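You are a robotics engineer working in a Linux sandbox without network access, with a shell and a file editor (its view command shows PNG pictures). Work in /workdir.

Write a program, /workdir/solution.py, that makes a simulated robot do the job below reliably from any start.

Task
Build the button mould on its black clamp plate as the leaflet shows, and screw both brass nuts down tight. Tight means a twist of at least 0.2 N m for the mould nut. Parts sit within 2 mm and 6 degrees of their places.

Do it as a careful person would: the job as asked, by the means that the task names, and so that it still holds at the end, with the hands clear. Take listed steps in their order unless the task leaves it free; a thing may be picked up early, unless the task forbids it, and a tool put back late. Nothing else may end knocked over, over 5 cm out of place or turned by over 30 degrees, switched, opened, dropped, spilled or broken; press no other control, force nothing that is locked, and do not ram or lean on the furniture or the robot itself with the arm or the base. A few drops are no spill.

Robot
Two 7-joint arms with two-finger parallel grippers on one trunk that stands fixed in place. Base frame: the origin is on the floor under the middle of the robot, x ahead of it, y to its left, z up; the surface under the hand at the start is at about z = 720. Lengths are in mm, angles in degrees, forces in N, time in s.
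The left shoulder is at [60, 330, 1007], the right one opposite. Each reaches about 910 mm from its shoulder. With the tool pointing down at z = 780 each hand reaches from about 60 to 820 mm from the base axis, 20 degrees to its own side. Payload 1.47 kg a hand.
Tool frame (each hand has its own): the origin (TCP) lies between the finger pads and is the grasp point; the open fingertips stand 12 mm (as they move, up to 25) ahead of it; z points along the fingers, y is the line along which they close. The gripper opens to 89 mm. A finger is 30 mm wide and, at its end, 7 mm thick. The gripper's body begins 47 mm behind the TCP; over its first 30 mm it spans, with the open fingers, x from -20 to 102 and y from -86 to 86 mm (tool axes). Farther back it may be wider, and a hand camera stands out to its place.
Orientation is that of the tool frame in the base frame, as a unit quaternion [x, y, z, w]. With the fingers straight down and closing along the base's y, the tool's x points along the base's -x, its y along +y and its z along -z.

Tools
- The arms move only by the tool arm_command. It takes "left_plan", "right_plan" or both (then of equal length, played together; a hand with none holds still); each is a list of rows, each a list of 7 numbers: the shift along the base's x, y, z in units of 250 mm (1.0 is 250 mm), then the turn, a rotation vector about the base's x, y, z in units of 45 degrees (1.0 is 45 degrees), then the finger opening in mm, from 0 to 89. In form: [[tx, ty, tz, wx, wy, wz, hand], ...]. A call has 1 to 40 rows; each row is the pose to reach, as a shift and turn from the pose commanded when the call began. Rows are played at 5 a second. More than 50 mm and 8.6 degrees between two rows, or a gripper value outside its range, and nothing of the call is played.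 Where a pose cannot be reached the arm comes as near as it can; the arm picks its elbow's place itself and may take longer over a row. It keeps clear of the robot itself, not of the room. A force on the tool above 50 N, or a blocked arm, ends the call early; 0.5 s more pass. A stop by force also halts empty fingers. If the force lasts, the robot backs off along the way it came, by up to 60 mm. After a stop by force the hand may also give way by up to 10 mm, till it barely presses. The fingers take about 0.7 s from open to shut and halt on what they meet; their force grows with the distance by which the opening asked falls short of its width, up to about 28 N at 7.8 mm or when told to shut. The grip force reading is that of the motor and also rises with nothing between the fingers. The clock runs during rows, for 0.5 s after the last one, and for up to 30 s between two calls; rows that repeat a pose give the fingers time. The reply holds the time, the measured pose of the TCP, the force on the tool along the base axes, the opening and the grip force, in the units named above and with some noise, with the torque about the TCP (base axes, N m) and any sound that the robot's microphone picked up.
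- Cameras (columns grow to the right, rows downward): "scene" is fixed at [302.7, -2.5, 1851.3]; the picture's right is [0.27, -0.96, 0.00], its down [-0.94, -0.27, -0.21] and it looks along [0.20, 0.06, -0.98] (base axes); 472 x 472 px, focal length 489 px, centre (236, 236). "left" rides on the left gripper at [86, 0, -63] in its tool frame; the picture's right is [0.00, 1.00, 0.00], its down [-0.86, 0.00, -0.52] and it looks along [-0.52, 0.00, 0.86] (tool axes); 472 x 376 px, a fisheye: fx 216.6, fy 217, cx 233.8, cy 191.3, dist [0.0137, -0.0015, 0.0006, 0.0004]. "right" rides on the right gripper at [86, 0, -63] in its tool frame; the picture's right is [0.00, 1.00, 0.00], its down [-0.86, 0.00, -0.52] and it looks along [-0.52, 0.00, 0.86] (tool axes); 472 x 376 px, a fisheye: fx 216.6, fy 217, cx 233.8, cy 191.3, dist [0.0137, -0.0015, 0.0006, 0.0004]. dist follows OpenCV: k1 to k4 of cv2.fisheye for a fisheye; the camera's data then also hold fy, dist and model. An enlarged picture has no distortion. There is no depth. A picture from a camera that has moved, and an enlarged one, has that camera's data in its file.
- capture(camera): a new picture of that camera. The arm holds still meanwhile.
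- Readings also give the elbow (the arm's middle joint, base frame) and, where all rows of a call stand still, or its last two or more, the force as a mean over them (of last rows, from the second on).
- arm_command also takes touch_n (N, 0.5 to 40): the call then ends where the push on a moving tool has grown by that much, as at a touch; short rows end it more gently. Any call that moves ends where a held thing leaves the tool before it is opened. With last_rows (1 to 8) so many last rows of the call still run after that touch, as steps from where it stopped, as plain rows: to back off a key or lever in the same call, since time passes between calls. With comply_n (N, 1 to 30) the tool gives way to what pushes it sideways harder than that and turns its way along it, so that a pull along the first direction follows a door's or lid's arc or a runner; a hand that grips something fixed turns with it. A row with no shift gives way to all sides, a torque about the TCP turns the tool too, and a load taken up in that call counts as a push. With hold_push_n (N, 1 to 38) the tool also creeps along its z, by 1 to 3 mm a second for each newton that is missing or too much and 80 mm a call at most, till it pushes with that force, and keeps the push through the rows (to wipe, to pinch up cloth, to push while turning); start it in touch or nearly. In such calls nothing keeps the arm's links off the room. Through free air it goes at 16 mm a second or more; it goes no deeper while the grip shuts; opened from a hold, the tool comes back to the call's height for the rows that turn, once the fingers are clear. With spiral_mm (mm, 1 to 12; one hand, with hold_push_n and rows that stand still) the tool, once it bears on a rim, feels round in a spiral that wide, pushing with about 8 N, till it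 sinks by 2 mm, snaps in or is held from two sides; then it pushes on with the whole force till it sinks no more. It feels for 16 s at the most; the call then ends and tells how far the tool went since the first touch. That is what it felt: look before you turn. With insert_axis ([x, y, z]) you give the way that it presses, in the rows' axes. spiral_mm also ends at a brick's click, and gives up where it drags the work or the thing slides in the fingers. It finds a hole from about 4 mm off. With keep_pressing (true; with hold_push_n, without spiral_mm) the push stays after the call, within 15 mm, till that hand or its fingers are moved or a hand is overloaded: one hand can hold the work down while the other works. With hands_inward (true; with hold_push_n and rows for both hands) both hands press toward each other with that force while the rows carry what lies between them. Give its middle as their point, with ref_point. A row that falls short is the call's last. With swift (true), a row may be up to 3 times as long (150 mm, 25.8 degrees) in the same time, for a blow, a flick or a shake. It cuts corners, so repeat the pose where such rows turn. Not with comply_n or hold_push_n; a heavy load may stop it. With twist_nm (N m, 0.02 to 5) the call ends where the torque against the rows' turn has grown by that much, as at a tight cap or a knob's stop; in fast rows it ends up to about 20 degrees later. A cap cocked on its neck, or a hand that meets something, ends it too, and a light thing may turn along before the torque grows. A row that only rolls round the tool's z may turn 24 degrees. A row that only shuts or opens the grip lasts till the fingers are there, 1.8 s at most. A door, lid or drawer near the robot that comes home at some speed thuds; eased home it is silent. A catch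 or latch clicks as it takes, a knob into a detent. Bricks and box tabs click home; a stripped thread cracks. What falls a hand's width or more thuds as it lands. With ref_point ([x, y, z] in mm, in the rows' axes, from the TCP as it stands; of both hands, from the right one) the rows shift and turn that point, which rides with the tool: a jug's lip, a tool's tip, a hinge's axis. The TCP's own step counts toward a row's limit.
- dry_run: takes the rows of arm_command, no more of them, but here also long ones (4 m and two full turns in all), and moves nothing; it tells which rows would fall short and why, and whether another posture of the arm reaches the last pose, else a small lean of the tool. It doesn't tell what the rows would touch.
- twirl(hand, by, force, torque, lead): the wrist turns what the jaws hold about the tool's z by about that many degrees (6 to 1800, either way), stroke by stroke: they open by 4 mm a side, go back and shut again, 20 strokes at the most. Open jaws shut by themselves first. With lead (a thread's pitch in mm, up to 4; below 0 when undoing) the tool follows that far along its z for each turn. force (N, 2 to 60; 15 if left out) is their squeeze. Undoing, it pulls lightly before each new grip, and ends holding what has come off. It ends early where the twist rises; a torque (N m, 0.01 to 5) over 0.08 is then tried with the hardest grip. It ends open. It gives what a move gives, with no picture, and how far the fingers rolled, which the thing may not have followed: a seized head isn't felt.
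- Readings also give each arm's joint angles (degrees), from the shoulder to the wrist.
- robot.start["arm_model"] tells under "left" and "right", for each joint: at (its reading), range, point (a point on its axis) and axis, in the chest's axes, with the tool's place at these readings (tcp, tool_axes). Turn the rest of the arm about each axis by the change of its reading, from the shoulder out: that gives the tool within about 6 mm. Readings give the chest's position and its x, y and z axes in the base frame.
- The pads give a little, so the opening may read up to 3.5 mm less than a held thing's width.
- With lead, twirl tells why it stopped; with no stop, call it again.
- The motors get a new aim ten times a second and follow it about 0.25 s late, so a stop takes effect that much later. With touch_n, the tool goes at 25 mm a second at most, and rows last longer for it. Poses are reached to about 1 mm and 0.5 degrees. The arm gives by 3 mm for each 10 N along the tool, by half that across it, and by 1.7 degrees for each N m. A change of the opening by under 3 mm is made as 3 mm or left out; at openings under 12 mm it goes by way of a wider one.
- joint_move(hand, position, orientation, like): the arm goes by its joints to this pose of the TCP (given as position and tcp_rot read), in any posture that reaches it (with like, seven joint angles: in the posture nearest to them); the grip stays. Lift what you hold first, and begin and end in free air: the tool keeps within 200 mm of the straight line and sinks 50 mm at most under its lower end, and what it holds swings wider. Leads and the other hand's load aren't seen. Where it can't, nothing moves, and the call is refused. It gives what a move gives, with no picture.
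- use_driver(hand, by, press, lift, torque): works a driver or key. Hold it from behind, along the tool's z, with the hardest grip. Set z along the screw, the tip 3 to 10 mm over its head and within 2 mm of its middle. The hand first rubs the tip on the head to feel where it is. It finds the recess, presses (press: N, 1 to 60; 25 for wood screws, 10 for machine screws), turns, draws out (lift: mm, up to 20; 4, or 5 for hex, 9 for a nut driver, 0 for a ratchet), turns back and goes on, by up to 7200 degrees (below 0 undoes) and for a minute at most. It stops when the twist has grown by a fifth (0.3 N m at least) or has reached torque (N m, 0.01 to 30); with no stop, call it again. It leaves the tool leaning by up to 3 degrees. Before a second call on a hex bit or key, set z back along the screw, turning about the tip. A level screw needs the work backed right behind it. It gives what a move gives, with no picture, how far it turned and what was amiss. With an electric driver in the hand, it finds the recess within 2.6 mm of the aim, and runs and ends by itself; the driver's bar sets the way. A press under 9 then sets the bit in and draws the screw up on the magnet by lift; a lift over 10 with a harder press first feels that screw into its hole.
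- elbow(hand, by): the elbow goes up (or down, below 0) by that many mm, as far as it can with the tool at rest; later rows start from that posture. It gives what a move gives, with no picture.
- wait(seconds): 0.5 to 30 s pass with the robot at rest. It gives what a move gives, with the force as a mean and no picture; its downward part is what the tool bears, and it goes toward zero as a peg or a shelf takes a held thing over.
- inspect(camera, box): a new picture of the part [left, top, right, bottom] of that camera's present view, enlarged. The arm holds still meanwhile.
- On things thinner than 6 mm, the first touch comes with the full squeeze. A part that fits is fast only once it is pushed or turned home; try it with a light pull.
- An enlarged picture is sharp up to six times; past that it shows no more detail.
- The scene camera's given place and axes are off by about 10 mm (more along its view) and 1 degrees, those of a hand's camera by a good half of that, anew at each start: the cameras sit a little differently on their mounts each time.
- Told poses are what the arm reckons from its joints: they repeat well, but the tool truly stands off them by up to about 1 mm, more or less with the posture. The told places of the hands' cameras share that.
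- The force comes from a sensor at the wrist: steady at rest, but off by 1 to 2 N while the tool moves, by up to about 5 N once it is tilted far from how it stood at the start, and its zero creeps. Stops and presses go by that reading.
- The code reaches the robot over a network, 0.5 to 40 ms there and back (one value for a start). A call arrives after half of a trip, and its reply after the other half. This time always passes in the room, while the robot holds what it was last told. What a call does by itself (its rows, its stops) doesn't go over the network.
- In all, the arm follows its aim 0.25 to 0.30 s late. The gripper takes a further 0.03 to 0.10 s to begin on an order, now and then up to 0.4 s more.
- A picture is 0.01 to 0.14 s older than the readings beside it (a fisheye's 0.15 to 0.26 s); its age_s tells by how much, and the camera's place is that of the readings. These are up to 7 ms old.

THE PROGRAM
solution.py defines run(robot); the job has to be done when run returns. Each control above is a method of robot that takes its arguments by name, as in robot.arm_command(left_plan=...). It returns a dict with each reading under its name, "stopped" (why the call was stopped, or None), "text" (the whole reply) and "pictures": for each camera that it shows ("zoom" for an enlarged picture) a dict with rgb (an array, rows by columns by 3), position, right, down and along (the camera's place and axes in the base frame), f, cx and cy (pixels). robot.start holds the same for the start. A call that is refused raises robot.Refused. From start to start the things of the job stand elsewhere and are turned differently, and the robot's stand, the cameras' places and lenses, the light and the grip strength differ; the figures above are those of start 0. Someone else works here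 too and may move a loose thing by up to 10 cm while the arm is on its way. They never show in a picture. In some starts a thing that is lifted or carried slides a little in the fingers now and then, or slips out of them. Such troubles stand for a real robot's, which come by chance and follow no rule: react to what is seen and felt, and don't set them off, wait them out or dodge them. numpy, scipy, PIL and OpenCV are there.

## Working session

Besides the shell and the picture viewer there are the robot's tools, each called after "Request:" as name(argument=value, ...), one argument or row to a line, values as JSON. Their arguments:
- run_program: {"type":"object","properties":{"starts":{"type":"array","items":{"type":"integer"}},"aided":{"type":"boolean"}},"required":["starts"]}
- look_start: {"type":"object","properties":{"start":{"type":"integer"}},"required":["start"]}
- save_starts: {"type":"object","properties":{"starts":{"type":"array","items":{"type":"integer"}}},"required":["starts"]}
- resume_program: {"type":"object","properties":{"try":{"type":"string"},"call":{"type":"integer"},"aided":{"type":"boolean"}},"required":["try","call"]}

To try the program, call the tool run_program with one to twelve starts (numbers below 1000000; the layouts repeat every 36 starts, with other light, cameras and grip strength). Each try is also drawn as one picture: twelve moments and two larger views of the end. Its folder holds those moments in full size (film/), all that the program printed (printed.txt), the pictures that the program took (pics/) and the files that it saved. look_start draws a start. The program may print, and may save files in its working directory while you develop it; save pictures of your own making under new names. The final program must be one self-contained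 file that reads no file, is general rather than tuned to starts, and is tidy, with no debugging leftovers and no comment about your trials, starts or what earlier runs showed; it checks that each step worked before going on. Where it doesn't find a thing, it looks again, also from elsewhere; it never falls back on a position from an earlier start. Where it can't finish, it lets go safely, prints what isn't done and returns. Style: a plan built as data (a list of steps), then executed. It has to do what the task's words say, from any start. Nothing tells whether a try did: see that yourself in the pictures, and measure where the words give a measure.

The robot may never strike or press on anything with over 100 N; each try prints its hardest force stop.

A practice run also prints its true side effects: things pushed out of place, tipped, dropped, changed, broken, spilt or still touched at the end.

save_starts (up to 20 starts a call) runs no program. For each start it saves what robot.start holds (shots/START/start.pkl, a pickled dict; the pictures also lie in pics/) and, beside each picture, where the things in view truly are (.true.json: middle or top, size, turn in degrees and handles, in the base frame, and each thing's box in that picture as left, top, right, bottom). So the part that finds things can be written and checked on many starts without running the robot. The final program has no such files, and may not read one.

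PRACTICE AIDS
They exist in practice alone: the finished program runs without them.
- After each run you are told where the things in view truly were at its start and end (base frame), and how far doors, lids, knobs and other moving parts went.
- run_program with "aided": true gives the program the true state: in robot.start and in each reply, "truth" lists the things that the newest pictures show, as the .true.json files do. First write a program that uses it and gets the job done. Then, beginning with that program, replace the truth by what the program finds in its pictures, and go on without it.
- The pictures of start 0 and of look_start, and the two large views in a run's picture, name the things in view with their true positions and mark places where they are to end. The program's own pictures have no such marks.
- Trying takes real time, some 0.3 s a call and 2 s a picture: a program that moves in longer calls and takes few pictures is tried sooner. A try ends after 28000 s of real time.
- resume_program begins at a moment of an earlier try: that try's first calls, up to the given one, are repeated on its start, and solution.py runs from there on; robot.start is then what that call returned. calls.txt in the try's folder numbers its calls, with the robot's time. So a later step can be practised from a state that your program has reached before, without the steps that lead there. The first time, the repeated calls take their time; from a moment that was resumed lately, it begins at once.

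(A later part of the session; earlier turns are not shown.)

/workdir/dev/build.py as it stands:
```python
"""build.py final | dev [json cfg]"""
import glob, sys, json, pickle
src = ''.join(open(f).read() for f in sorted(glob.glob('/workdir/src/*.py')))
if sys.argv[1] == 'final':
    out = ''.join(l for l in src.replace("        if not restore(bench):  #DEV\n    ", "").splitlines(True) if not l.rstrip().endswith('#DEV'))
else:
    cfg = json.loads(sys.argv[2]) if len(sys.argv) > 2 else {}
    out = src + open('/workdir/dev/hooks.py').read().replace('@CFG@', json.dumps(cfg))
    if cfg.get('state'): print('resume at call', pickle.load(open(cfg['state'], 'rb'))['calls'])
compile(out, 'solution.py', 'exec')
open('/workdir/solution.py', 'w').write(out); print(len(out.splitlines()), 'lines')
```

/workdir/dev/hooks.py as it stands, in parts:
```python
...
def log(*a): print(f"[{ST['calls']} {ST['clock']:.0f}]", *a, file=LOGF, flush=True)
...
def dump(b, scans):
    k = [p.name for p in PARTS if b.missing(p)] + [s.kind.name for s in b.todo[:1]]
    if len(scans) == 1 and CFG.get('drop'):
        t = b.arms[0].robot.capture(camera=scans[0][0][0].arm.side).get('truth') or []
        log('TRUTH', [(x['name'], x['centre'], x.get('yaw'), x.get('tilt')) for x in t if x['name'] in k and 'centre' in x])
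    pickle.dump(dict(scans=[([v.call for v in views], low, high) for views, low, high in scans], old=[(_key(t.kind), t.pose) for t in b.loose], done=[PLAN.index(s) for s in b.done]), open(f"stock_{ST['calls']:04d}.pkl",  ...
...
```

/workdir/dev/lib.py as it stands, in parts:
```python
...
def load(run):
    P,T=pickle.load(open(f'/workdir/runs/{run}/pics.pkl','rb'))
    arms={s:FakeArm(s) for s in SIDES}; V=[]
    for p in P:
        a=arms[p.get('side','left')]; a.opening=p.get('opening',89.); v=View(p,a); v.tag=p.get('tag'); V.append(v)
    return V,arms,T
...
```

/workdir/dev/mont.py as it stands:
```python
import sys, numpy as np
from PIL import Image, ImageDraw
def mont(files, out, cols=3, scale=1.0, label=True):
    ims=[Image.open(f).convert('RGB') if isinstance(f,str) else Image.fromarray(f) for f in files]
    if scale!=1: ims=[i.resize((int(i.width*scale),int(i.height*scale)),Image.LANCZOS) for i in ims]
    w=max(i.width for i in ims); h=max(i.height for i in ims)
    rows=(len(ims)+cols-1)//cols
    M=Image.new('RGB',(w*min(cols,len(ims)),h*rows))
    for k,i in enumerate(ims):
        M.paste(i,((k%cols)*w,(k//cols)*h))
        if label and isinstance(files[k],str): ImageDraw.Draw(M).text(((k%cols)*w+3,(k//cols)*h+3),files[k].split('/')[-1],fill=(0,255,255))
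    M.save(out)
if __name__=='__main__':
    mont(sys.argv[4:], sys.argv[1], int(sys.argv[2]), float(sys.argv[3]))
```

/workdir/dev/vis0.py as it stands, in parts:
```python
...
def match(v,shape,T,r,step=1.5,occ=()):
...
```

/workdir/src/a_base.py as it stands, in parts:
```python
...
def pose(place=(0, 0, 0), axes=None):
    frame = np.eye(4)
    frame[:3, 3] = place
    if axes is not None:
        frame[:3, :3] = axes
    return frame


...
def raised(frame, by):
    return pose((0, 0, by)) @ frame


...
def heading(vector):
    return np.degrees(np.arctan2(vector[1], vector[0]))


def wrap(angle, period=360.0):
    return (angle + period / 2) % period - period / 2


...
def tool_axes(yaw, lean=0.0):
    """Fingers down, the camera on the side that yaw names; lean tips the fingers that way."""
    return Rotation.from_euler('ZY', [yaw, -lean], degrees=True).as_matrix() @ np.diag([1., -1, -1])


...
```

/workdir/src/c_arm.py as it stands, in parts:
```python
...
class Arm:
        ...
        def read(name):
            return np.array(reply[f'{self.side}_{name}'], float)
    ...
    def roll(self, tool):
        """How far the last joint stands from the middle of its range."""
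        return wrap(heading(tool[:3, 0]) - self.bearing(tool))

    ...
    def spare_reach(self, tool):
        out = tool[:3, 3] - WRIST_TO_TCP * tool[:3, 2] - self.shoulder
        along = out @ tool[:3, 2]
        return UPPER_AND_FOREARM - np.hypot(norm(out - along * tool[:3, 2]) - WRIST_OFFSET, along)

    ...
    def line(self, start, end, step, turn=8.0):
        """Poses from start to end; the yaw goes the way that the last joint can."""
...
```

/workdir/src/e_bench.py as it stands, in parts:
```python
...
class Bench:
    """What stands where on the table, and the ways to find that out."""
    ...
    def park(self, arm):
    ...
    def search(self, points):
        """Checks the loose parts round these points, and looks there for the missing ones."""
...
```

Request:
run_program(
  starts=[2,3,7,9,10,14],
  aided=true,
)

```text
start 2: the program ran to its end; ended at 2565 s after 858 calls; force stops 0; side effects: none; picture: runs/029_start2/film.png
truly, at the start (base frame, mm): ejector plate middle [341.0, 48.0, 725.0], turned 178.0 degrees; retainer plate middle [524.0, 405.0, 725.0], turned 15.0 degrees; core plate middle [629.0, 237.0, 729.0], turned -91.0 degrees; cavity plate middle [609.0, -319.0, 731.0], turned -11.0 degrees; riser block middle [768.0, 174.0, 738.0], turned 164.0 degrees; ejector pin middle [735.0, 82.0, 754.0], turned -90.0 degrees; return spring middle [685.0, -186.0, 728.0], turned 30.0 degrees; core insert middle [427.0, -146.0, 730.0], turned -15.0 degrees; guide pillar middle [511.0, 261.0, 738.0], turned -36.0 degrees; riser block middle [708.0, 321.0, 738.0], turned -88.0 degrees; ejector pin middle [735.0, 34.0, 754.0], turned -90.0 degrees; return spring middle [559.0, 343.0, 728.0], turned -100.0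 degrees; core insert middle [756.0, -193.0, 730.0], turned -155.0 degrees; guide pillar middle [571.0, 186.0, 738.0], turned -45.0 degrees; sprue bush middle [530.0, -113.0, 737.0], turned -11.0 degrees; locating ring middle [608.0, -193.0, 725.0], turned -73.0 degrees
truly, at the end (base frame, mm): ejector plate middle [606.0, 0.0, 779.0], turned 97.0 degrees; retainer plate middle [524.0, 405.0, 725.0], turned 15.0 degrees; core plate middle [629.0, 237.0, 729.0], turned -91.0 degrees; cavity plate middle [609.0, -319.0, 731.0], turned -11.0 degrees; riser block middle [768.0, 174.0, 738.0], turned 164.0 degrees; ejector pin middle [735.0, 82.0, 754.0], turned -90.0 degrees; return spring middle [685.0, -186.0, 728.0], turned 30.0 degrees; core insert middle [427.0, -146.0, 730.0], turned -15.0 degrees; guide pillar middle [511.0, 261.0, 738.0], turned -36.0 degrees; riser block middle [708.0, 321.0, 738.0], turned -88.0 degrees; ejector pin middle [735.0, 34.0, 754.0], turned -90.0 degrees; return spring middle [559.0, 343.0, 728.0], turned -100.0 degrees; core insert middle [756.0, -193.0, 730.0], turned -155.0 degrees; guide pillar middle [571.0, 186.0, 738.0], turned -45.0 degrees; sprue bush middle [445.0, 45.0, 737.0], turned 5.0 degrees; locating ring middle [608.0, -193.0, 725.0], turned -73.0 degrees
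Trouble with the ejector plate: the left hand did not get there (injected drop).
Trouble with the ejector plate: the left hand did not get there (injected drop).
Trouble with the ejector plate: the ejector plate does not come to stand where a hand can take it.
Trouble with the ejector plate: the ejector plate does not come to stand where a hand can take it.
Trouble with the ejector plate: the right hand did not get there (injected drop).
Trouble with the ejector plate: the right hand did not get there (injected drop).
Trouble with the ejector plate: no ejector plate was found.
Trouble with the ejector plate: no ejector plate was found.
Giving up: the ejector plate could not be fitted.
Not done: the ejector plate at (0, 0, 14) on the clamp plate.
Not done: the ejector pin at (17, 0, 20) on the clamp plate.
Not done: the ejector pin at (-17, 0, 20) on the clamp plate.
Not done: the retainer plate at (0, 0, 24) on the clamp plate.
Not done: the return spring at (38, 0, 34) on the clamp plate.
Not done: the return spring at (-38, 0, 34) on the clamp plate.
Not done: the riser block at (63, 0, 14) on the clamp plate.
Not done: the riser block at (-63, 0, 14) on the clamp plate.
Not done: the core plate at (0, 0, 50) on the clamp plate.
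Not done: the core insert at (17, 0, 60) on the clamp plate.
Not done: the core insert at (-17, 0, 60) on the clamp plate.
Not done: the guide pillar at (49, 16, 54) on the clamp plate.
Not done: the guide pillar at (-49, -16, 54) on the clamp plate.
Not done: the cavity plate at (0, 0, 68) on the clamp plate.
Not done: the sprue bush at (0, 0, 68) on the clamp plate.
Not done: the locating ring at (0, 0, 90) on the clamp plate.
Not done: the mould nut at (63, 0, 90) on the clamp plate.
Not done: the mould nut at (-63, 0, 90) on the clamp plate.

start 3: the program ran to its end; ended at 1782 s after 825 calls; force stops 0; side effects: none; picture: runs/029_start3/film.png
truly, at the start (base frame, mm): ejector plate middle [492.0, 25.0, 725.0], turned 7.0 degrees; retainer plate middle [726.0, 291.0, 725.0], turned -131.0 degrees; core plate middle [599.0, 260.0, 729.0], turned 80.0 degrees; cavity plate middle [607.0, -361.0, 731.0], turned -159.0 degrees; riser block middle [362.0, 128.0, 738.0], turned 146.0 degrees; ejector pin middle [735.0, -18.0, 754.0], turned -90.0 degrees; return spring middle [488.0, -206.0, 728.0], turned 168.0 degrees; core insert middle [609.0, -248.0, 730.0], turned -13.0 degrees; guide pillar middle [619.0, 39.0, 738.0], turned 98.0 degrees; riser block middle [474.0, 111.0, 738.0], turned -93.0 degrees; ejector pin middle [735.0, -66.0, 754.0], turned -90.0 degrees; return spring middle [400.0, -9.0, 728.0], turned 37.0 degrees; core insert middle [754.0, -412.0, 730.0], turned -15.0 degrees; guide pillar middle [519.0, -121.0, 738.0], turned 82.0 degrees; sprue bush middle [362.0, -376.0, 737.0], turned 9.0 degrees; locating ring middle [436.0, -304.0, 725.0], turned 137.0 degrees
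truly, at the end (base frame, mm): ejector plate middle [596.0, 91.0, 725.0], turned 0.0 degrees; retainer plate middle [686.0, -62.0, 725.0], turned 93.0 degrees; core plate middle [599.0, 260.0, 729.0], turned 80.0 degrees; cavity plate middle [607.0, -361.0, 731.0], turned -159.0 degrees; riser block middle [362.0, 128.0, 738.0], turned 146.0 degrees; ejector pin middle [643.0, -73.0, 737.0], turned 94.0 degrees; return spring middle [488.0, -206.0, 728.0], turned 168.0 degrees; core insert middle [609.0, -248.0, 730.0], turned -13.0 degrees; guide pillar middle [456.0, -137.0, 738.0], turned 101.0 degrees; riser block middle [474.0, 111.0, 738.0], turned -93.0 degrees; ejector pin middle [412.0, -88.0, 750.0], turned 34.0 degrees; return spring middle [400.0, -9.0, 728.0], turned 37.0 degrees; core insert middle [754.0, -412.0, 730.0], turned -15.0 degrees; guide pillar middle [457.0, 27.0, 738.0], turned -33.0 degrees; sprue bush middle [362.0, -376.0, 737.0], turned 9.0 degrees; locating ring middle [436.0, -304.0, 725.0], turned 137.0 degrees
Trouble with the ejector plate: the left hand did not get there (injected drop).
Trouble with the ejector plate: the right hand did not get there (injected drop).
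Trouble with the ejector plate: the left hand did not get there (injected drop).
Trouble with the ejector plate: the guide pillar has moved.
Trouble with the ejector plate: the guide pillar is not where it was.
Trouble with the ejector plate: the guide pillar has moved.
Trouble with the ejector plate: the right hand did not get there (injected drop).
Trouble with the ejector plate: the left hand did not get there (injected drop).
Trouble with the retainer plate: the left hand did not get there (injected drop).
Trouble with the retainer plate: the left hand did not get there (injected drop).
Trouble with the ejector pin: the right hand did not get there (out of reach).
Trouble with the ejector pin: the fingers missed the fallen ejector pin.
Trouble with the ejector pin: the fingers missed the fallen ejector pin.
Trouble with the ejector pin: the fallen ejector pin has moved.
Giving up: the ejector pin could not be fitted.
Not done: the ejector pin at (17, 0, 20) on the clamp plate.
Not done: the ejector pin at (-17, 0, 20) on the clamp plate.
Not done: the retainer plate at (0, 0, 24) on the clamp plate.
Not done: the return spring at (38, 0, 34) on the clamp plate.
Not done: the return spring at (-38, 0, 34) on the clamp plate.
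Not done: the riser block at (63, 0, 14) on the clamp plate.
Not done: the riser block at (-63, 0, 14) on the clamp plate.
Not done: the core plate at (0, 0, 50) on the clamp plate.
Not done: the core insert at (17, 0, 60) on the clamp plate.
Not done: the core insert at (-17, 0, 60) on the clamp plate.
Not done: the guide pillar at (49, 16, 54) on the clamp plate.
Not done: the guide pillar at (-49, -16, 54) on the clamp plate.
Not done: the cavity plate at (0, 0, 68) on the clamp plate.
Not done: the sprue bush at (0, 0, 68) on the clamp plate.
Not done: the locating ring at (0, 0, 90) on the clamp plate.
Not done: the mould nut at (63, 0, 90) on the clamp plate.
Not done: the mould nut at (-63, 0, 90) on the clamp plate.

start 7: the program ran to its end; ended at 1646 s after 741 calls; force stops 0; side effects: none; picture: runs/029_start7/film.png
truly, at the start (base frame, mm): ejector plate middle [625.0, 293.0, 725.0], turned 142.0 degrees; retainer plate middle [446.0, 361.0, 725.0], turned 102.0 degrees; core plate middle [515.0, 183.0, 729.0], turned -98.0 degrees; cavity plate middle [594.0, -214.0, 731.0], turned 100.0 degrees; riser block middle [356.0, 162.0, 738.0], turned -26.0 degrees; ejector pin middle [735.0, 82.0, 754.0], turned -90.0 degrees; return spring middle [747.0, 320.0, 728.0], turned 64.0 degrees; core insert middle [692.0, 53.0, 730.0], turned 55.0 degrees; guide pillar middle [687.0, -101.0, 738.0], turned -172.0 degrees; riser block middle [671.0, 166.0, 738.0], turned 93.0 degrees; ejector pin middle [735.0, 34.0, 754.0], turned -90.0 degrees; return spring middle [410.0, 253.0, 728.0], turned -62.0 degrees; core insert middle [702.0, -297.0, 730.0], turned 105.0 degrees; guide pillar middle [734.0, 142.0, 738.0], turned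 -101.0 degrees; sprue bush middle [612.0, 152.0, 737.0], turned -91.0 degrees; locating ring middle [374.0, -285.0, 725.0], turned -124.0 degrees
truly, at the end (base frame, mm): ejector plate middle [610.0, 1.0, 739.0], turned -90.0 degrees; retainer plate middle [588.0, 4.0, 758.0], turned 90.0 degrees; core plate middle [515.0, 183.0, 729.0], turned -98.0 degrees; cavity plate middle [416.0, -135.0, 731.0], turned 90.0 degrees; riser block middle [356.0, 162.0, 738.0], turned -26.0 degrees; ejector pin middle [589.0, 21.0, 757.0], turned -91.0 degrees; return spring middle [747.0, 320.0, 728.0], turned 64.0 degrees; core insert middle [692.0, 53.0, 730.0], turned 55.0 degrees; guide pillar middle [687.0, -101.0, 738.0], turned -172.0 degrees; riser block middle [671.0, 166.0, 738.0], turned 93.0 degrees; ejector pin middle [589.0, -13.0, 757.0], turned -111.0 degrees; return spring middle [410.0, 253.0, 728.0], turned -62.0 degrees; core insert middle [702.0, -297.0, 730.0], turned 105.0 degrees; guide pillar middle [734.0, 142.0, 738.0], turned -101.0 degrees; sprue bush middle [612.0, 152.0, 737.0], turned -91.0 degrees; locating ring middle [374.0, -285.0, 725.0], turned -124.0 degrees
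Trouble with the ejector plate: the left hand did not get there (injected drop).
Trouble with the ejector plate: the left hand did not get there (injected drop).
Trouble with the ejector plate: the right hand did not get there (injected drop).
Trouble with the ejector plate: the left hand did not get there (injected drop).
Trouble with the ejector plate: the left hand did not get there (injected drop).
Trouble with the retainer plate: the left hand did not get there (injected drop).
Trouble with the ejector pin: the ejector pin has moved.
Trouble with the ejector pin: the fallen ejector pin has moved.
Trouble with the ejector pin: no ejector pin was found.
Trouble with the ejector pin: no ejector pin was found.
Giving up: the ejector pin could not be fitted.
Not done: the ejector pin at (-17, 0, 20) on the clamp plate.
Not done: the retainer plate at (0, 0, 24) on the clamp plate.
Not done: the return spring at (38, 0, 34) on the clamp plate.
Not done: the return spring at (-38, 0, 34) on the clamp plate.
Not done: the riser block at (63, 0, 14) on the clamp plate.
Not done: the riser block at (-63, 0, 14) on the clamp plate.
Not done: the core plate at (0, 0, 50) on the clamp plate.
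Not done: the core insert at (17, 0, 60) on the clamp plate.
Not done: the core insert at (-17, 0, 60) on the clamp plate.
Not done: the guide pillar at (49, 16, 54) on the clamp plate.
Not done: the guide pillar at (-49, -16, 54) on the clamp plate.
Not done: the cavity plate at (0, 0, 68) on the clamp plate.
Not done: the sprue bush at (0, 0, 68) on the clamp plate.
Not done: the locating ring at (0, 0, 90) on the clamp plate.
Not done: the mould nut at (63, 0, 90) on the clamp plate.
Not done: the mould nut at (-63, 0, 90) on the clamp plate.

start 9: the program ran to its end; ended at 333 s after 274 calls; force stops 0; side effects: none; picture: runs/029_start9/film.png
truly, at the start (base frame, mm): ejector plate middle [752.0, 382.0, 725.0], turned 166.0 degrees; retainer plate middle [433.0, 271.0, 725.0], turned -162.0 degrees; core plate middle [585.0, 348.0, 729.0], turned -47.0 degrees; cavity plate middle [595.0, -347.0, 731.0], turned 127.0 degrees; riser block middle [419.0, 169.0, 738.0], turned 174.0 degrees; ejector pin middle [735.0, 132.0, 754.0], turned -90.0 degrees; return spring middle [556.0, 247.0, 728.0], turned 178.0 degrees; core insert middle [715.0, 208.0, 730.0], turned -54.0 degrees; guide pillar middle [663.0, -200.0, 738.0], turned 110.0 degrees; riser block middle [648.0, 490.0, 738.0], turned -119.0 degrees; ejector pin middle [735.0, 84.0, 754.0], turned -90.0 degrees; return spring middle [595.0, 224.0, 728.0], turned 31.0 degrees; core insert middle [504.0, 171.0, 730.0], turned -93.0 degrees; guide pillar middle [700.0, -204.0, 738.0], turned 59.0 degrees; sprue bush middle [552.0, 187.0, 737.0], turned -35.0 degrees; locating ring middle [467.0, -113.0, 725.0], turned 153.0 degrees
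truly, at the end (base frame, mm): ejector plate middle [689.0, 143.0, 745.0], turned 67.0 degrees; retainer plate middle [433.0, 271.0, 725.0], turned -162.0 degrees; core plate middle [585.0, 348.0, 729.0], turned -47.0 degrees; cavity plate middle [595.0, -347.0, 731.0], turned 127.0 degrees; riser block middle [419.0, 169.0, 738.0], turned 174.0 degrees; ejector pin middle [735.0, 132.0, 754.0], turned -90.0 degrees; return spring middle [556.0, 247.0, 728.0], turned 178.0 degrees; core insert middle [715.0, 208.0, 730.0], turned -54.0 degrees; guide pillar middle [663.0, -200.0, 738.0], turned 110.0 degrees; riser block middle [648.0, 490.0, 738.0], turned -119.0 degrees; ejector pin middle [735.0, 84.0, 754.0], turned -90.0 degrees; return spring middle [595.0, 224.0, 728.0], turned 31.0 degrees; core insert middle [504.0, 171.0, 730.0], turned -93.0 degrees; guide pillar middle [700.0, -204.0, 738.0], turned 59.0 degrees; sprue bush middle [552.0, 187.0, 737.0], turned -35.0 degrees; locating ring middle [467.0, -113.0, 725.0], turned 153.0 degrees
Trouble with the ejector plate: the left hand did not get there (injected drop).
Trouble with the ejector plate: no ejector plate was found.
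Trouble with the ejector plate: no ejector plate was found.
Trouble with the ejector plate: no ejector plate was found.
Trouble with the ejector plate: no ejector plate was found.
Giving up: the ejector plate could not be fitted.
Not done: the ejector plate at (0, 0, 14) on the clamp plate.
Not done: the ejector pin at (17, 0, 20) on the clamp plate.
Not done: the ejector pin at (-17, 0, 20) on the clamp plate.
Not done: the retainer plate at (0, 0, 24) on the clamp plate.
Not done: the return spring at (38, 0, 34) on the clamp plate.
Not done: the return spring at (-38, 0, 34) on the clamp plate.
Not done: the riser block at (63, 0, 14) on the clamp plate.
Not done: the riser block at (-63, 0, 14) on the clamp plate.
Not done: the core plate at (0, 0, 50) on the clamp plate.
Not done: the core insert at (17, 0, 60) on the clamp plate.
Not done: the core insert at (-17, 0, 60) on the clamp plate.
Not done: the guide pillar at (49, 16, 54) on the clamp plate.
Not done: the guide pillar at (-49, -16, 54) on the clamp plate.
Not done: the cavity plate at (0, 0, 68) on the clamp plate.
Not done: the sprue bush at (0, 0, 68) on the clamp plate.
Not done: the locating ring at (0, 0, 90) on the clamp plate.
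Not done: the mould nut at (63, 0, 90) on the clamp plate.
Not done: the mould nut at (-63, 0, 90) on the clamp plate.

start 10: the program ran to its end; ended at 2404 s after 1125 calls; force stops 0; side effects: none; picture: runs/029_start10/film.png
truly, at the start (base frame, mm): ejector plate middle [494.0, -26.0, 725.0], turned 105.0 degrees; retainer plate middle [439.0, 439.0, 725.0], turned 12.0 degrees; core plate middle [515.0, 224.0, 729.0], turned 87.0 degrees; cavity plate middle [566.0, -264.0, 731.0], turned 6.0 degrees; riser block middle [676.0, 195.0, 738.0], turned 164.0 degrees; ejector pin middle [735.0, 132.0, 754.0], turned -90.0 degrees; return spring middle [719.0, 251.0, 728.0], turned 175.0 degrees; core insert middle [442.0, 200.0, 730.0], turned 144.0 degrees; guide pillar middle [611.0, -153.0, 738.0], turned -113.0 degrees; riser block middle [629.0, 418.0, 738.0], turned 116.0 degrees; ejector pin middle [735.0, 84.0, 754.0], turned -90.0 degrees; return spring middle [770.0, 226.0, 728.0], turned -118.0 degrees; core insert middle [413.0, 70.0, 730.0], turned -158.0 degrees; guide pillar middle [609.0, 281.0, 738.0], turned 50.0 degrees; sprue bush middle [687.0, -197.0, 737.0], turned 111.0 degrees; locating ring middle [599.0, -86.0, 725.0], turned -105.0 degrees
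truly, at the end (base frame, mm): ejector plate middle [542.0, -47.0, 733.0], turned 116.0 degrees; retainer plate middle [385.0, -45.0, 725.0], turned -150.0 degrees; core plate middle [340.0, 180.0, 729.0], turned 90.0 degrees; cavity plate middle [566.0, -264.0, 731.0], turned 6.0 degrees; riser block middle [676.0, 195.0, 738.0], turned 164.0 degrees; ejector pin middle [589.0, 108.0, 739.0], turned 22.0 degrees; return spring middle [719.0, 251.0, 728.0], turned 175.0 degrees; core insert middle [442.0, 200.0, 730.0], turned 144.0 degrees; guide pillar middle [611.0, -153.0, 738.0], turned -113.0 degrees; riser block middle [629.0, 418.0, 738.0], turned 116.0 degrees; ejector pin middle [456.0, -92.0, 750.0], turned 153.0 degrees; return spring middle [770.0, 226.0, 728.0], turned -118.0 degrees; core insert middle [413.0, 70.0, 730.0], turned -158.0 degrees; guide pillar middle [610.0, 282.0, 738.0], turned 49.0 degrees; sprue bush middle [687.0, -197.0, 737.0], turned 111.0 degrees; locating ring middle [600.0, -86.0, 725.0], turned -106.0 degrees
Trouble with the ejector plate: the left hand did not get there (injected drop).
Trouble with the ejector plate: the left hand did not get there (injected drop).
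Trouble with the ejector plate: the right hand did not get there (injected drop).
Trouble with the ejector plate: the right hand did not get there (injected drop).
Trouble with the retainer plate: the left hand did not get there (injected drop).
Trouble with the retainer plate: the right hand did not get there (injected drop).
Trouble with the retainer plate: the left hand did not get there (injected drop).
Trouble with the ejector pin: the ejector pin is not where it was.
Trouble with the retainer plate: the right hand did not get there (injected drop).
Trouble with the ejector pin: the right hand did not get there (out of reach).
Setting the fallen ejector pin down on the spot: the right hand did not get there (out of reach).
Going home by the joints: the right hand did not get there (out of reach).
Trouble with the ejector pin: the left hand did not get there (out of reach).
Trouble with the ejector pin: the fingers missed the fallen ejector pin.
Trouble with the ejector pin: no hand can get at the fallen ejector pin.
Giving up: the ejector pin could not be fitted.
Not done: the ejector pin at (17, 0, 20) on the clamp plate.
Not done: the ejector pin at (-17, 0, 20) on the clamp plate.
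Not done: the retainer plate at (0, 0, 24) on the clamp plate.
Not done: the return spring at (38, 0, 34) on the clamp plate.
Not done: the return spring at (-38, 0, 34) on the clamp plate.
Not done: the riser block at (63, 0, 14) on the clamp plate.
Not done: the riser block at (-63, 0, 14) on the clamp plate.
Not done: the core plate at (0, 0, 50) on the clamp plate.
Not done: the core insert at (17, 0, 60) on the clamp plate.
Not done: the core insert at (-17, 0, 60) on the clamp plate.
Not done: the guide pillar at (49, 16, 54) on the clamp plate.
Not done: the guide pillar at (-49, -16, 54) on the clamp plate.
Not done: the cavity plate at (0, 0, 68) on the clamp plate.
Not done: the sprue bush at (0, 0, 68) on the clamp plate.
Not done: the locating ring at (0, 0, 90) on the clamp plate.
Not done: the mould nut at (63, 0, 90) on the clamp plate.
Not done: the mould nut at (-63, 0, 90) on the clamp plate.

start 14: the program ran to its end; ended at 1044 s after 427 calls; force stops 0; side effects: none; picture: runs/029_start14/film.png
truly, at the start (base frame, mm): ejector plate middle [340.0, -7.0, 725.0], turned 61.0 degrees; retainer plate middle [385.0, 229.0, 725.0], turned 87.0 degrees; core plate middle [521.0, 92.0, 729.0], turned -86.0 degrees; cavity plate middle [593.0, -385.0, 731.0], turned -93.0 degrees; riser block middle [604.0, 257.0, 738.0], turned 56.0 degrees; ejector pin middle [735.0, -18.0, 754.0], turned -90.0 degrees; return spring middle [789.0, 240.0, 728.0], turned -29.0 degrees; core insert middle [644.0, 31.0, 730.0], turned 97.0 degrees; guide pillar middle [692.0, 75.0, 738.0], turned -63.0 degrees; riser block middle [613.0, 180.0, 738.0], turned -73.0 degrees; ejector pin middle [735.0, -66.0, 754.0], turned -90.0 degrees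; return spring middle [515.0, -167.0, 728.0], turned -42.0 degrees; core insert middle [734.0, 90.0, 730.0], turned -118.0 degrees; guide pillar middle [691.0, -209.0, 738.0], turned -157.0 degrees; sprue bush middle [627.0, -265.0, 737.0], turned -65.0 degrees; locating ring middle [748.0, -331.0, 725.0], turned 124.0 degrees
truly, at the end (base frame, mm): ejector plate middle [610.0, -100.0, 739.0], turned 90.0 degrees; retainer plate middle [385.0, 229.0, 725.0], turned 87.0 degrees; core plate middle [521.0, 92.0, 729.0], turned -86.0 degrees; cavity plate middle [593.0, -385.0, 731.0], turned -93.0 degrees; riser block middle [604.0, 257.0, 738.0], turned 56.0 degrees; ejector pin middle [735.0, -18.0, 754.0], turned -90.0 degrees; return spring middle [789.0, 240.0, 728.0], turned -29.0 degrees; core insert middle [644.0, 31.0, 730.0], turned 97.0 degrees; guide pillar middle [692.0, 75.0, 738.0], turned -63.0 degrees; riser block middle [613.0, 180.0, 738.0], turned -73.0 degrees; ejector pin middle [495.0, -82.0, 750.0], turned -2.0 degrees; return spring middle [515.0, -167.0, 728.0], turned -42.0 degrees; core insert middle [734.0, 90.0, 730.0], turned -118.0 degrees; guide pillar middle [691.0, -209.0, 738.0], turned -157.0 degrees; sprue bush middle [627.0, -265.0, 737.0], turned -65.0 degrees; locating ring middle [748.0, -331.0, 725.0], turned 124.0 degrees
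Trouble with the ejector plate: the right hand did not get there (injected drop).
Trouble with the ejector plate: the right hand did not get there (injected drop).
Trouble with the ejector pin: the ejector pin does not go in.
Trouble with the ejector pin: the ejector pin does not go in.
Trouble with the ejector pin: the ejector pin does not go in.
Trouble with the ejector pin: the ejector pin does not go in.
Giving up: the ejector pin could not be fitted.
Not done: the ejector pin at (17, 0, 20) on the clamp plate.
Not done: the ejector pin at (-17, 0, 20) on the clamp plate.
Not done: the retainer plate at (0, 0, 24) on the clamp plate.
Not done: the return spring at (38, 0, 34) on the clamp plate.
Not done: the return spring at (-38, 0, 34) on the clamp plate.
Not done: the riser block at (63, 0, 14) on the clamp plate.
Not done: the riser block at (-63, 0, 14) on the clamp plate.
Not done: the core plate at (0, 0, 50) on the clamp plate.
Not done: the core insert at (17, 0, 60) on the clamp plate.
Not done: the core insert at (-17, 0, 60) on the clamp plate.
Not done: the guide pillar at (49, 16, 54) on the clamp plate.
Not done: the guide pillar at (-49, -16, 54) on the clamp plate.
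Not done: the cavity plate at (0, 0, 68) on the clamp plate.
Not done: the sprue bush at (0, 0, 68) on the clamp plate.
Not done: the locating ring at (0, 0, 90) on the clamp plate.
Not done: the mould nut at (63, 0, 90) on the clamp plate.
Not done: the mould nut at (-63, 0, 90) on the clamp plate.
```

```bash
cd /workdir; python dev/drops.py runs/029_start{2,3,7,9,10,14} | cut -c1-900
```

```text
== runs/029_start2
#0@73 DROP[610,11,869] | true[610,0,745]t5 | DROP[610,31,869] | true[538,16,732]t163 | (plate,538,16,720,89) | SHIFT | PUSH | true[534,-33,725]t180 | (plate,534,-33,720,94) | SHIFT | PUSH | (plate,534,16,720,86) | SHIFT | PUSH | (plate,534,-31,720,94) | PUSH | (plate,534,17,720,87) | PUSH | true[534,-30,725]t180 | (plate,534,-30,720,94) | PUSH | (plate,534,17,720,87) | PUSH | true[534,-31,725]t180 | (plate,534,-31,720,94) | PUSH | true[534,18,725]t180 | (plate,534,18,720,86) | PUSH | true[534,-20,725]t180 | (plate,534,-20,720,93) | T:does not come to stand | true[534,-20,725]t180 | PUSH | true[535,27,725]t180 | (plate,535,27,720,87) | PUSH | true[534,-20,725]t180 | (plate,535,-20,720,93) | PUSH | true[535,29,725]t180 | (plate,535,29,720,87) | PUSH | (plate,534,-19,720,93) | PUSH | (plate,534,30,720,86) | PUSH | true[534,-18,725]t180 | (plate,534,-18,720,94) | PUSH | true[534,30,725]t180 
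== runs/029_start3
#0@76 DROP[610,-89,869] | true[679,-119,740]t179 | (plate,679,-119,735,145) | DROP[610,-91,870] | true[668,29,734]t21 | (plate,669,28,729,20),(Fpillar,610,61,720,111) | LIFT | true[668,29,734]t21 | SHIFT | PUSH | (plate,652,78,720,23) | DROP[610,-90,870] | true[475,-153,732]t9 | (plate,475,-153,728,176),(pillar,611,-154,734,0) | SHIFT | SHIFT | T:has moved | true[344,-102,731]t7 | (Fpillar,504,-144,720,27) | LIFT | true[344,-102,731]t7 | (pillar,612,-55,734,0) | SHIFT | T:is not where it was | true[344,-102,731]t7 | (pillar,613,-146,734,0) | SHIFT | T:has moved | true[344,-102,731]t7 | (pillar,341,-155,720,0) | DROP[611,-110,869] | (plate,576,-116,734,28) | DROP[570,-115,870] | (plate,570,-118,734,19)
#3@559 DROP[610,-44,869] | true[686,-62,725]t180 | DROP[610,-69,870] | R:pin False False | R:pin False False | (Fpin,682,-121,727,-169),(Fpin,643,-78,738,5) | SHIFT | (Fpin,643,-78,738,3) | LIFT | (Fpillar,341,-150,720,104) | LIFT | T:the right hand  (out o | (Fpillar,341,-150,720,103) | LIFT | SHIFT | SHIFT | T:the fingers missed  | SHIFT | T:the fingers missed  | (Fpin,641,-75,738,5) | SHIFT | T:has moved | GIVING
== runs/029_start7
#0@73 DROP[610,56,870] | true[712,-13,740]t161 | (plate,713,-13,735,176) | DROP[610,11,869] | true[761,-32,739]t17 | (plate,759,-32,734,3) | SHIFT | DROP[610,-9,870] | true[493,5,725]t180 | (plate,493,5,720,83) | SHIFT | DROP[610,9,870] | true[707,-47,739]t17 | (plate,708,-47,734,54) | DROP[610,10,870] | true[559,-117,735]t24 | (plate,559,-114,731,8) | SHIFT | PUSH | (plate,571,-147,720,20)
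#3@358 DROP[610,0,868] | R:pin False True | true[588,4,758]t58 | (pin,567,-22,734,0) | T:has moved | true[588,4,758]t58 | (Fpin,568,5,734,-90) | SHIFT | T:has moved | true[588,4,758]t58 | (pin,612,17,744,0) | (spring,410,254,720,0) | T:no ejector pin was fou+ | GIVING
== runs/029_start9
#0@73 DROP[610,106,870] | true[689,143,745]t90 | T:no ejector plate was f+++ | GIVING
== runs/029_start10
#0@73 DROP[610,106,870] | true[554,80,739]t1 | (plate,554,80,733,150) | DROP[610,59,870] | true[538,37,735]t169 | (plate,539,38,730,33),(nut,515,74,720,0) | SHIFT | DROP[596,-13,869] | (plate,519,-13,720,105) | DROP[610,-18,867] | (plate,497,-76,720,68)
#3@332 DROP[610,118,867] | R:pin False True | SHIFT | SHIFT | DROP[610,-18,867] | R:pin False False | (Fpin,706,-86,720,106) | (retainerplate,623,225,720,80) | SHIFT | SHIFT | LIFT | SHIFT | DROP[583,82,867] | R:pin False True | true[487,80,733]t161 | (retainerplate,488,80,728,78) | SHIFT | SHIFT | T:is not where it was | (pin,498,-79,720,0) | DROP[610,50,867] | R:pin False False | R:pin False False | true[546,64,739]t1 | (retainerplate,545,64,734,89),(Fpin,697,35,720,115),(Fpin,586,110,739,-64) | SHIFT | (Fpin,444,-61,720,119) | LIFT | T:the right hand  (out o | (Fpin,404,14,720,61) | LIFT | SHIFT | T:the left hand  (out of | (retainerplate,476,0,728,-179),(Fpin,588,107,739,114) | SHIFT | SHIFT | T:the fingers missed  | SHIFT | T:no hand can get at  | GIVING
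== runs/029_start14
#0@74 DROP[609,-111,869] | true[688,-99,740]t178 | (plate,687,-100,735,99) | DROP[609,-111,869] | R:plate True True
#1@125 T:does not go in | (Fpin,771,-68,729,1) | SHIFT | LIFT | T:does not go in | (pin,498,-79,720,0) | T:does not go in | (pin,496,-83,720,0) | T:does not go in | GIVING
```

```bash
cd /workdir; f(){ ls runs/029_start$1/ov/*close00.jpg | awk -F/ -v n=$2 '{split($4,a,"_"); if (a[1]+0>n) print}' | head -1; }; grep -h "DROP" runs/029_start{2,3,7,9,10,14}/log.txt | cut -d' ' -f1 | tr -d '[' | tr '\n' ' '; grep -E "rated|close " runs/029_start9/log.txt | head -5 | cut -c1-220; python dev/mont.py /tmp/m.jpg 4 0.5 $(f 2 150) $(f 2 740) $(f 3 90) $(f 7 370) $(f 9 80) $(f 10 350) $(f 14 85) $(f 7 90); python - <<'E'
import pickle
s=pickle.load(open('/workdir/runs/029_start9/start.pkl','rb'))
m=s['arm_model']['right']; print({k:v for k,v in m.items()})
E
```

```text
86 107 629 740 89 125 215 444 472 573 606 84 115 162 209 240 372 84 84 173 219 248 343 431 632 746 88 115 [58 59] calibrated right [-6.1  -0.23 -4.32  0.1  -0.45  0.49] [608.94  49.05 720.     0.     0.    90.06]
[73 88] calibrated left [-5.55 -0.91  0.47  0.08 -0.15 -0.27] [609.67  49.73 720.     0.     0.    89.91]
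[96 151]   rated [('ejector plate', 0.08, 0.19, 676, 151, 731, 65)]
[137 178]   rated [('ejector plate', 0.19, 0.21, 435, 268, 730, 18), ('ejector plate', 0.09, 0.12, 697, 139, 735, 64)]
[185 230]   rated [('ejector plate', 0.09, 0.24, 432, 266, 730, 18), ('ejector plate', 0.08, 0.11, 700, 136, 736, 64)]
{'at': [60.79, -24.59, -22.56, 120.91, -9.36, 82.33, -138.62], 'range': [[-175.0, 175.0], [-116.0, 118.0], [-175.0, 175.0], [-3.0, 181.0], [-175.0, 175.0], [-95.0, 178.0], [-175.0, 175.0]], 'point': [[60.0, -330.0, 0.0], [60.0, -330.0, 0.0], [0.5, -436.4, 266.4], [39.6, -407.8, 286.6], [310.3, -185.9, 315.3], [310.3, -185.9, 315.3], [367.1, -136.0, 218.0]], 'axis': [[0.0, 0.0, 1.0], [-0.8728, 0.4881, 0.0], [-0.2031, -0.3632, 0.9093], [-0.6358, 0.7552, 0.1596], [0.7432, 0.6548, -0.1375], [-0.6612, 0.7502, -0.0014], [-0.0021, -0.0037, -1.0]], 'slides': [False, False, False, False, False, False, False], 'tcp': [366.8, -136.6, 68.2], 'tool_axes': [[-1.0, -0.0002, 0.0021], [-0.0002, 1.0, -0.0037], [-0.0021, -0.0037, -1.0]]}ls: cannot access 'runs/029_start9/ov/*close00.jpg': No such file or directory
```

View /tmp/m.jpg

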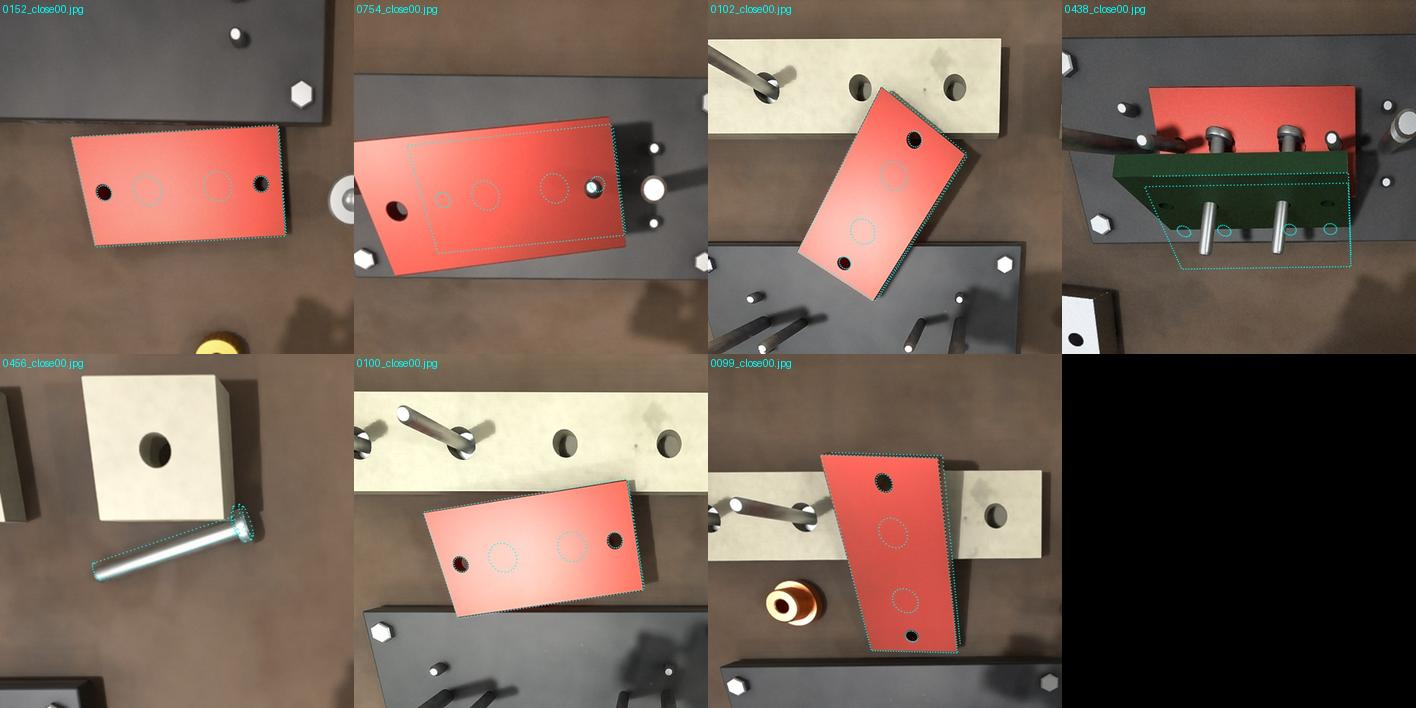

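```bash
cd /workdir; cat > /tmp/b.py <<'E'
import glob,re
for d in sorted(glob.glob('/workdir/runs/02[5-9]_*')):
    try: L=open(d+'/log.txt').read().splitlines(); raw=open(d+'/raw.txt').read()
    except: continue
    cur=None
    for l in L:
        m=re.match(r'\[(\d+) (\d+)\] (.*)',l)
        if not m: continue
        t=m[3]
        if t.startswith('LIFT'):
            side='left' if ' left ' in t else 'right'; cur=t.split()[3][:5]+' '+side[0]+' '+re.sub(r'\s+',' ',t.split(' to ')[1]).replace('.','')
        elif cur and ('set down' in t or 'MISS' in t or 'TROUBLE' in t):
            r=re.search(r'^'+m[1]+r' arm_command.*?'+side+r'_joint angles: (\[.*?\])',raw,re.S|re.M)
            print(d[-10:].split('_')[0][-2:],cur,t.split()[0],[round(x) for x in eval(r[1])] if r else ''); cur=None
E
python /tmp/b.py | cut -c1-140
```

```text
25 sprin r [505 -90 73133] roll 97 3 set [-28, 63, 62, 148, 29, -61, -63]
25 sprin r [505 -90 73133] roll 14 3 set [-5, 42, 35, 151, 13, -53, -29]
26 block l [490 75 73739] roll -34 1 set [67, 41, -40, 151, -18, -54, 32]
26 pilla r [535 -60 738] roll -77 1 TROUBLE 
26 pilla r [535 -60 738] roll -77 1 set [-31, 44, 52, 139, -175, 46, 139]
26 pilla r [535 -60 738] roll 38 1 MISS [39, 10, -10, 140, 175, 30, -174]
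26 pin r [ 430 -120 75001] roll -133 1 set [80, 76, -39, 158, 10, -95, 53]
26 block r [460 75 73739] roll 53 -1 set [39, 37, 8, 139, 6, -42, -8]
26 pilla l [415 0 738] roll 115 -4 set [82, 63, -39, 151, -4, -84, 38]
26 block l [595 0 73739] roll -6 2 set [52, 44, -26, 126, -20, -34, 32]
26 pilla r [445 30 738] roll 47 4 set [16, 54, 25, 146, -1, -74, -24]
26 bush l [445 -30 73424] roll -78 -3 set [-1, 46, 51, 144, 30, -47, -49]
27 pin l [400 -15 75001] roll 117 1 set [91, 68, -40, 151, 4, -85, 45]
27 pin r [505 -75 75001] roll 69 0 set [-10, 64, 37, 146, -1, -81, -38]
27 sprin l [ 535 -150 73133] roll -98 0 set [28, 49, 25, 115, 27, -30, -37]
27 pin l [445 -45 75001] roll -119 -1 set [-3, 70, 46, 143, 0, -76, -50]
27 pin r [445 45 75001] roll 113 1 MISS [59, 8, -15, 144, 175, 34, -175]
27 pin r [400 30 75001] roll 113 -3 set [-2, 74, 47, 148, 0, -86, -53]
27 pin l [445 -60 75001] roll -119 1 set [6, 64, 40, 141, 2, -76, -41]
27 sprin r [415 45 73133] roll 107 -3 set [12, 43, 40, 148, 23, -53, -34]
27 block l [415 -15 73739] roll 96 -1 set [-86, -55, 123, 150, -29, -61, 53]
27 sprin r [ 475 -105 73133] roll 126 3 set [-14, 47, 45, 156, 19, -61, -40]
27 inser l [ 505 -105 73271] roll -103 -1 set [36, 44, 7, 130, -1, -43, -4]
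27 pilla r [505 -90 738] roll 67 3 set [-74, -58, 119, 148, 176, 53, -121]
27 pilla r [ 445 -120 738] roll 21 3 set [-143, -16, 170, 160, 175, 56, -175]
27 bush r [475 90 73689] roll 113 -1 set [33, 40, 16, 135, 11, -40, -15]
27 bush l [370 15 73424] roll 65 1 set [29, 31, 18, 162, 8, -55, -11]
27 pin r [400 0 75001] roll 133 2 MISS [-44, -56, 109, 157, 176, 52, -119]
27 pin r [430 60 75001] roll 129 -3 set [4, 69, 44, 142, 2, -79, -46]
27 pin r [370 -15 75001] roll 12 -1 set [76, 62, -25, 156, 6, -94, 28]
27 sprin l [430 -15 73133] roll 91 -3 set [-14, 33, 50, 138, -162, 26, 136]
27 pilla r [475 60 738] roll -29 3 set [67, 55, -27, 137, -6, -70, 23]
29 pin r [505 -75 75001] roll 69 0 set [-5, 60, 33, 147, -1, -81, -33]
29 pin r [385 0 75001] roll 69 -1 MISS [-23, -93, 116, 160, 176, 52, -75]
29 pin r [460 -90 75001] roll 12 -2 set [66, 62, -30, 153, 5, -88, 32]
29 pin r [505 -75 75001] roll 14 0 set [-5, 62, 33, 146, -2, -81, -34]
29 pilla l [ 430 -120 738] roll 126 10 set [23, 33, 27, 132, -168, 44, 160]
29 pilla r [460 30 738] roll 4 6 set [3, 59, 36, 144, -1, -71, -36]
29 pin l [415 -90 75001] roll -81 9 set [15, 65, 40, 139, 7, -79, -38]
29 pilla r [340 0 738] roll 52 -11 MISS [6, -113, 139, 159, 175, 44, -37]
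29 pilla r [ 460 -135 738] roll 52 9 set [40, 17, -15, 158, 172, 55, -174]
```

```bash
cd /workdir; cat > dev/x3.py <<'E'
def exp(robot):
    b = Bench(robot); arm = b.arms[1]
    for a in b.arms: b.park(a)
    rng = np.random.default_rng(1); out = []
    def tool_at(x, y, z, roll, lean):
        yaw = heading(np.array([x, y]) - arm.shoulder[:2]) + roll
        for _ in range(8):
            t = pose((x, y, z), tool_axes(yaw, lean)); yaw += 0.7 * wrap(roll - arm.roll(t))
        return t
    for i in range(420):
        s = tool_at(rng.uniform(380, 720), rng.uniform(-250, 100), 742, rng.uniform(-135, 135), -30)
        e = tool_at(rng.uniform(340, 600), rng.uniform(-240, 240), rng.choice([762, 795]), rng.uniform(-110, 110), 65)
        if min(arm.spare_reach(t) for t in (s, e, raised(s, 130), raised(e, 130))) < 5: continue
        res = []
        for via in (0, 1):
            up, over = raised(s, 135), raised(e, 125)
            way = [arm.aim, up, s, up] + [pose(over[:3, 3], tool_axes(heading(e[:, 0]), 10))] * via + [over, e]
            poses = []; marks = []
            for a, c in zip(way, way[1:]): poses += arm.line(a, c, 130, 24); marks.append(len(poses))
            rows = [[*((t[:3, 3] - arm.aim[:3, 3]) / 250), *(Rotation.from_matrix(t[:3, :3] @ arm.aim[:3, :3].T).as_rotvec(degrees=True) / 45), 89] for t in poses]
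            try: r = robot.dry_run(right_plan=rows); res.append((r['text'], marks, {k: v for k, v in r.items() if k not in ('text', 'pictures', 'truth')}))
            except robot.Refused as ex: res.append(('REF ' + str(ex), marks, {}))
        out.append((s, e, arm.roll(s), arm.roll(e), arm.spare_reach(e), res))
    pickle.dump(out, open('dry.pkl', 'wb'))
E
python dev/build.py dev '{"exp":"/workdir/dev/x3.py"}'
```

```text
1847 lines
```

Request:
run_program(
  starts=[0],
  aided=true,
)

```text
start 0: the program ran to its end; ended at 22 s after 680 calls; force stops 0; side effects: none; picture: runs/030_start0/film.png
truly, at the start (base frame, mm): ejector plate middle [343.0, 226.0, 725.0], turned -14.0 degrees; retainer plate middle [615.0, 475.0, 725.0], turned -145.0 degrees; core plate middle [578.0, 262.0, 729.0], turned 164.0 degrees; cavity plate middle [572.0, -297.0, 731.0], turned -164.0 degrees; riser block middle [762.0, 376.0, 738.0], turned 140.0 degrees; ejector pin middle [735.0, 132.0, 754.0], turned -90.0 degrees; return spring middle [674.0, -97.0, 728.0], turned -150.0 degrees; core insert middle [371.0, -15.0, 730.0], turned -139.0 degrees; guide pillar middle [711.0, -209.0, 738.0], turned -102.0 degrees; riser block middle [734.0, 213.0, 738.0], turned -170.0 degrees; ejector pin middle [735.0, 84.0, 754.0], turned -90.0 degrees; return spring middle [485.0, -148.0, 728.0], turned -48.0 degrees; core insert middle [864.0, -176.0, 730.0], turned 170.0 degrees; guide pillar middle [450.0, 86.0, 738.0], turned 80.0 degrees; sprue bush middle [672.0, -4.0, 737.0], turned 141.0 degrees; locating ring middle [632.0, -182.0, 725.0], turned -56.0 degrees
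truly, at the end (base frame, mm): ejector plate middle [343.0, 226.0, 725.0], turned -14.0 degrees; retainer plate middle [615.0, 475.0, 725.0], turned -145.0 degrees; core plate middle [578.0, 262.0, 729.0], turned 164.0 degrees; cavity plate middle [572.0, -297.0, 731.0], turned -164.0 degrees; riser block middle [762.0, 376.0, 738.0], turned 140.0 degrees; ejector pin middle [735.0, 132.0, 754.0], turned -90.0 degrees; return spring middle [674.0, -97.0, 728.0], turned -150.0 degrees; core insert middle [371.0, -15.0, 730.0], turned -139.0 degrees; guide pillar middle [711.0, -209.0, 738.0], turned -102.0 degrees; riser block middle [734.0, 213.0, 738.0], turned -170.0 degrees; ejector pin middle [735.0, 84.0, 754.0], turned -90.0 degrees; return spring middle [485.0, -148.0, 728.0], turned -48.0 degrees; core insert middle [864.0, -176.0, 730.0], turned 170.0 degrees; guide pillar middle [450.0, 86.0, 738.0], turned 80.0 degrees; sprue bush middle [672.0, -4.0, 737.0], turned 141.0 degrees; locating ring middle [632.0, -182.0, 725.0], turned -56.0 degrees
```

```bash
cd /workdir; python - <<'E'
import pickle,collections,re
o=pickle.load(open('runs/030_start0/dry.pkl','rb')); print(len(o))
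for x in o[:5]: print(round(x[2]),round(x[3]),x[5][0][1],x[5][0][0][:330].replace('\n',' | '), list(x[5][0][2]))
E
```

```text
338
-96 72 [5, 7, 9, 17, 18] every row is in reach ['stopped', 'every row is in reach']
-128 -37 [4, 6, 8, 15, 16] every row is in reach ['stopped', 'every row is in reach']
-92 27 [4, 6, 8, 15, 16] every row is in reach ['stopped', 'every row is in reach']
113 -9 [8, 10, 12, 18, 19] every row is in reach ['stopped', 'every row is in reach']
95 2 [8, 10, 12, 19, 20] every row is in reach ['stopped', 'every row is in reach']
```

```bash
cd /workdir; python - <<'E'
import pickle,collections,re,numpy as np
o=pickle.load(open('runs/030_start0/dry.pkl','rb'))
bad=[x for x in o if 'every row' not in x[5][0][0]]
print(len(bad)); 
for x in bad[:3]: print(round(x[2]),round(x[3]),x[5][0][1],x[5][0][0][:420].replace('\n',' | '))
T=collections.defaultdict(lambda:[0,0,0])
for x in o:
    d=np.hypot(*(x[1][:2,3]-(60,-330))); k=(int(d//120)*120,int((x[3]+110)//31.5*31.5-110+16))
    T[k][0]+=1
    for v in (0,1): T[k][1+v]+='every row' not in x[5][v][0]
rs=sorted({k[1] for k in T}); print('    ',rs)
for d in sorted({k[0] for k in T}): print(d,*[f'{T[d,r][1]},{T[d,r][2]}/{T[d,r][0]:<4}' for r in rs])
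print([(round(x[2]),round(x[3]),round(x[4])) for x in o if 'every row' not in x[5][1][0]][:60])
E
```

```text
19
127 21 [9, 11, 13, 20, 21] right hand would fall short: row 9, 10, 11, 12, 13 (row 9: joint 7 at its end (1 is at the shoulder); short by 1.0 mm and 4.0 degrees; another posture of the arm reaches the last pose)
127 -13 [9, 11, 13, 20, 21] right hand would fall short: row 9, 10, 11, 12, 13 (row 9: the arm would meet the robot's body; short by 1.0 mm and 4.0 degrees; another posture of the arm reaches the last pose)
-122 -16 [4, 6, 8, 15, 16] right hand would fall short: row 16 (row 16: the arm would meet the robot's body; short by 104.0 mm and 1.0 degrees; no clear posture reaches the last pose from here; it does with the tool turned by [-5.0, 14.0, 0.0] degrees about the base axes)
     [-94, -62, -31, 0, 32, 63, 95]
240 0,0/2    0,0/1    2,2/3    4,4/5    0,0/0    0,0/0    0,0/4   
360 0,0/14   0,0/15   1,1/15   2,0/17   2,2/13   1,1/6    0,0/9   
480 1,1/10   0,0/24   0,0/22   1,1/19   0,0/25   1,1/20   0,0/17  
600 1,1/11   0,1/8    1,1/13   0,0/9    1,1/10   0,0/15   0,1/15  
720 0,0/1    0,0/2    0,0/2    0,1/4    0,1/3    1,3/4    0,0/0   
[(127, 21, 202), (127, -13, 278), (-122, -16, 499), (-58, 32, 104), (115, -3, 508), (120, 72, 34), (114, -102, 66), (-81, 95, 78), (-125, -25, 511), (116, 79, 239), (135, -43, 197), (109, 23, 419), (-130, 9, 116), (-35, 71, 74), (135, -86, 258), (116, -18, 398), (-44, -5, 484), (101, -69, 169), (72, 12, 485), (20, 1, 495), (-90, 56, 82), (120, 55, 424), (107, 21, 428)]
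```

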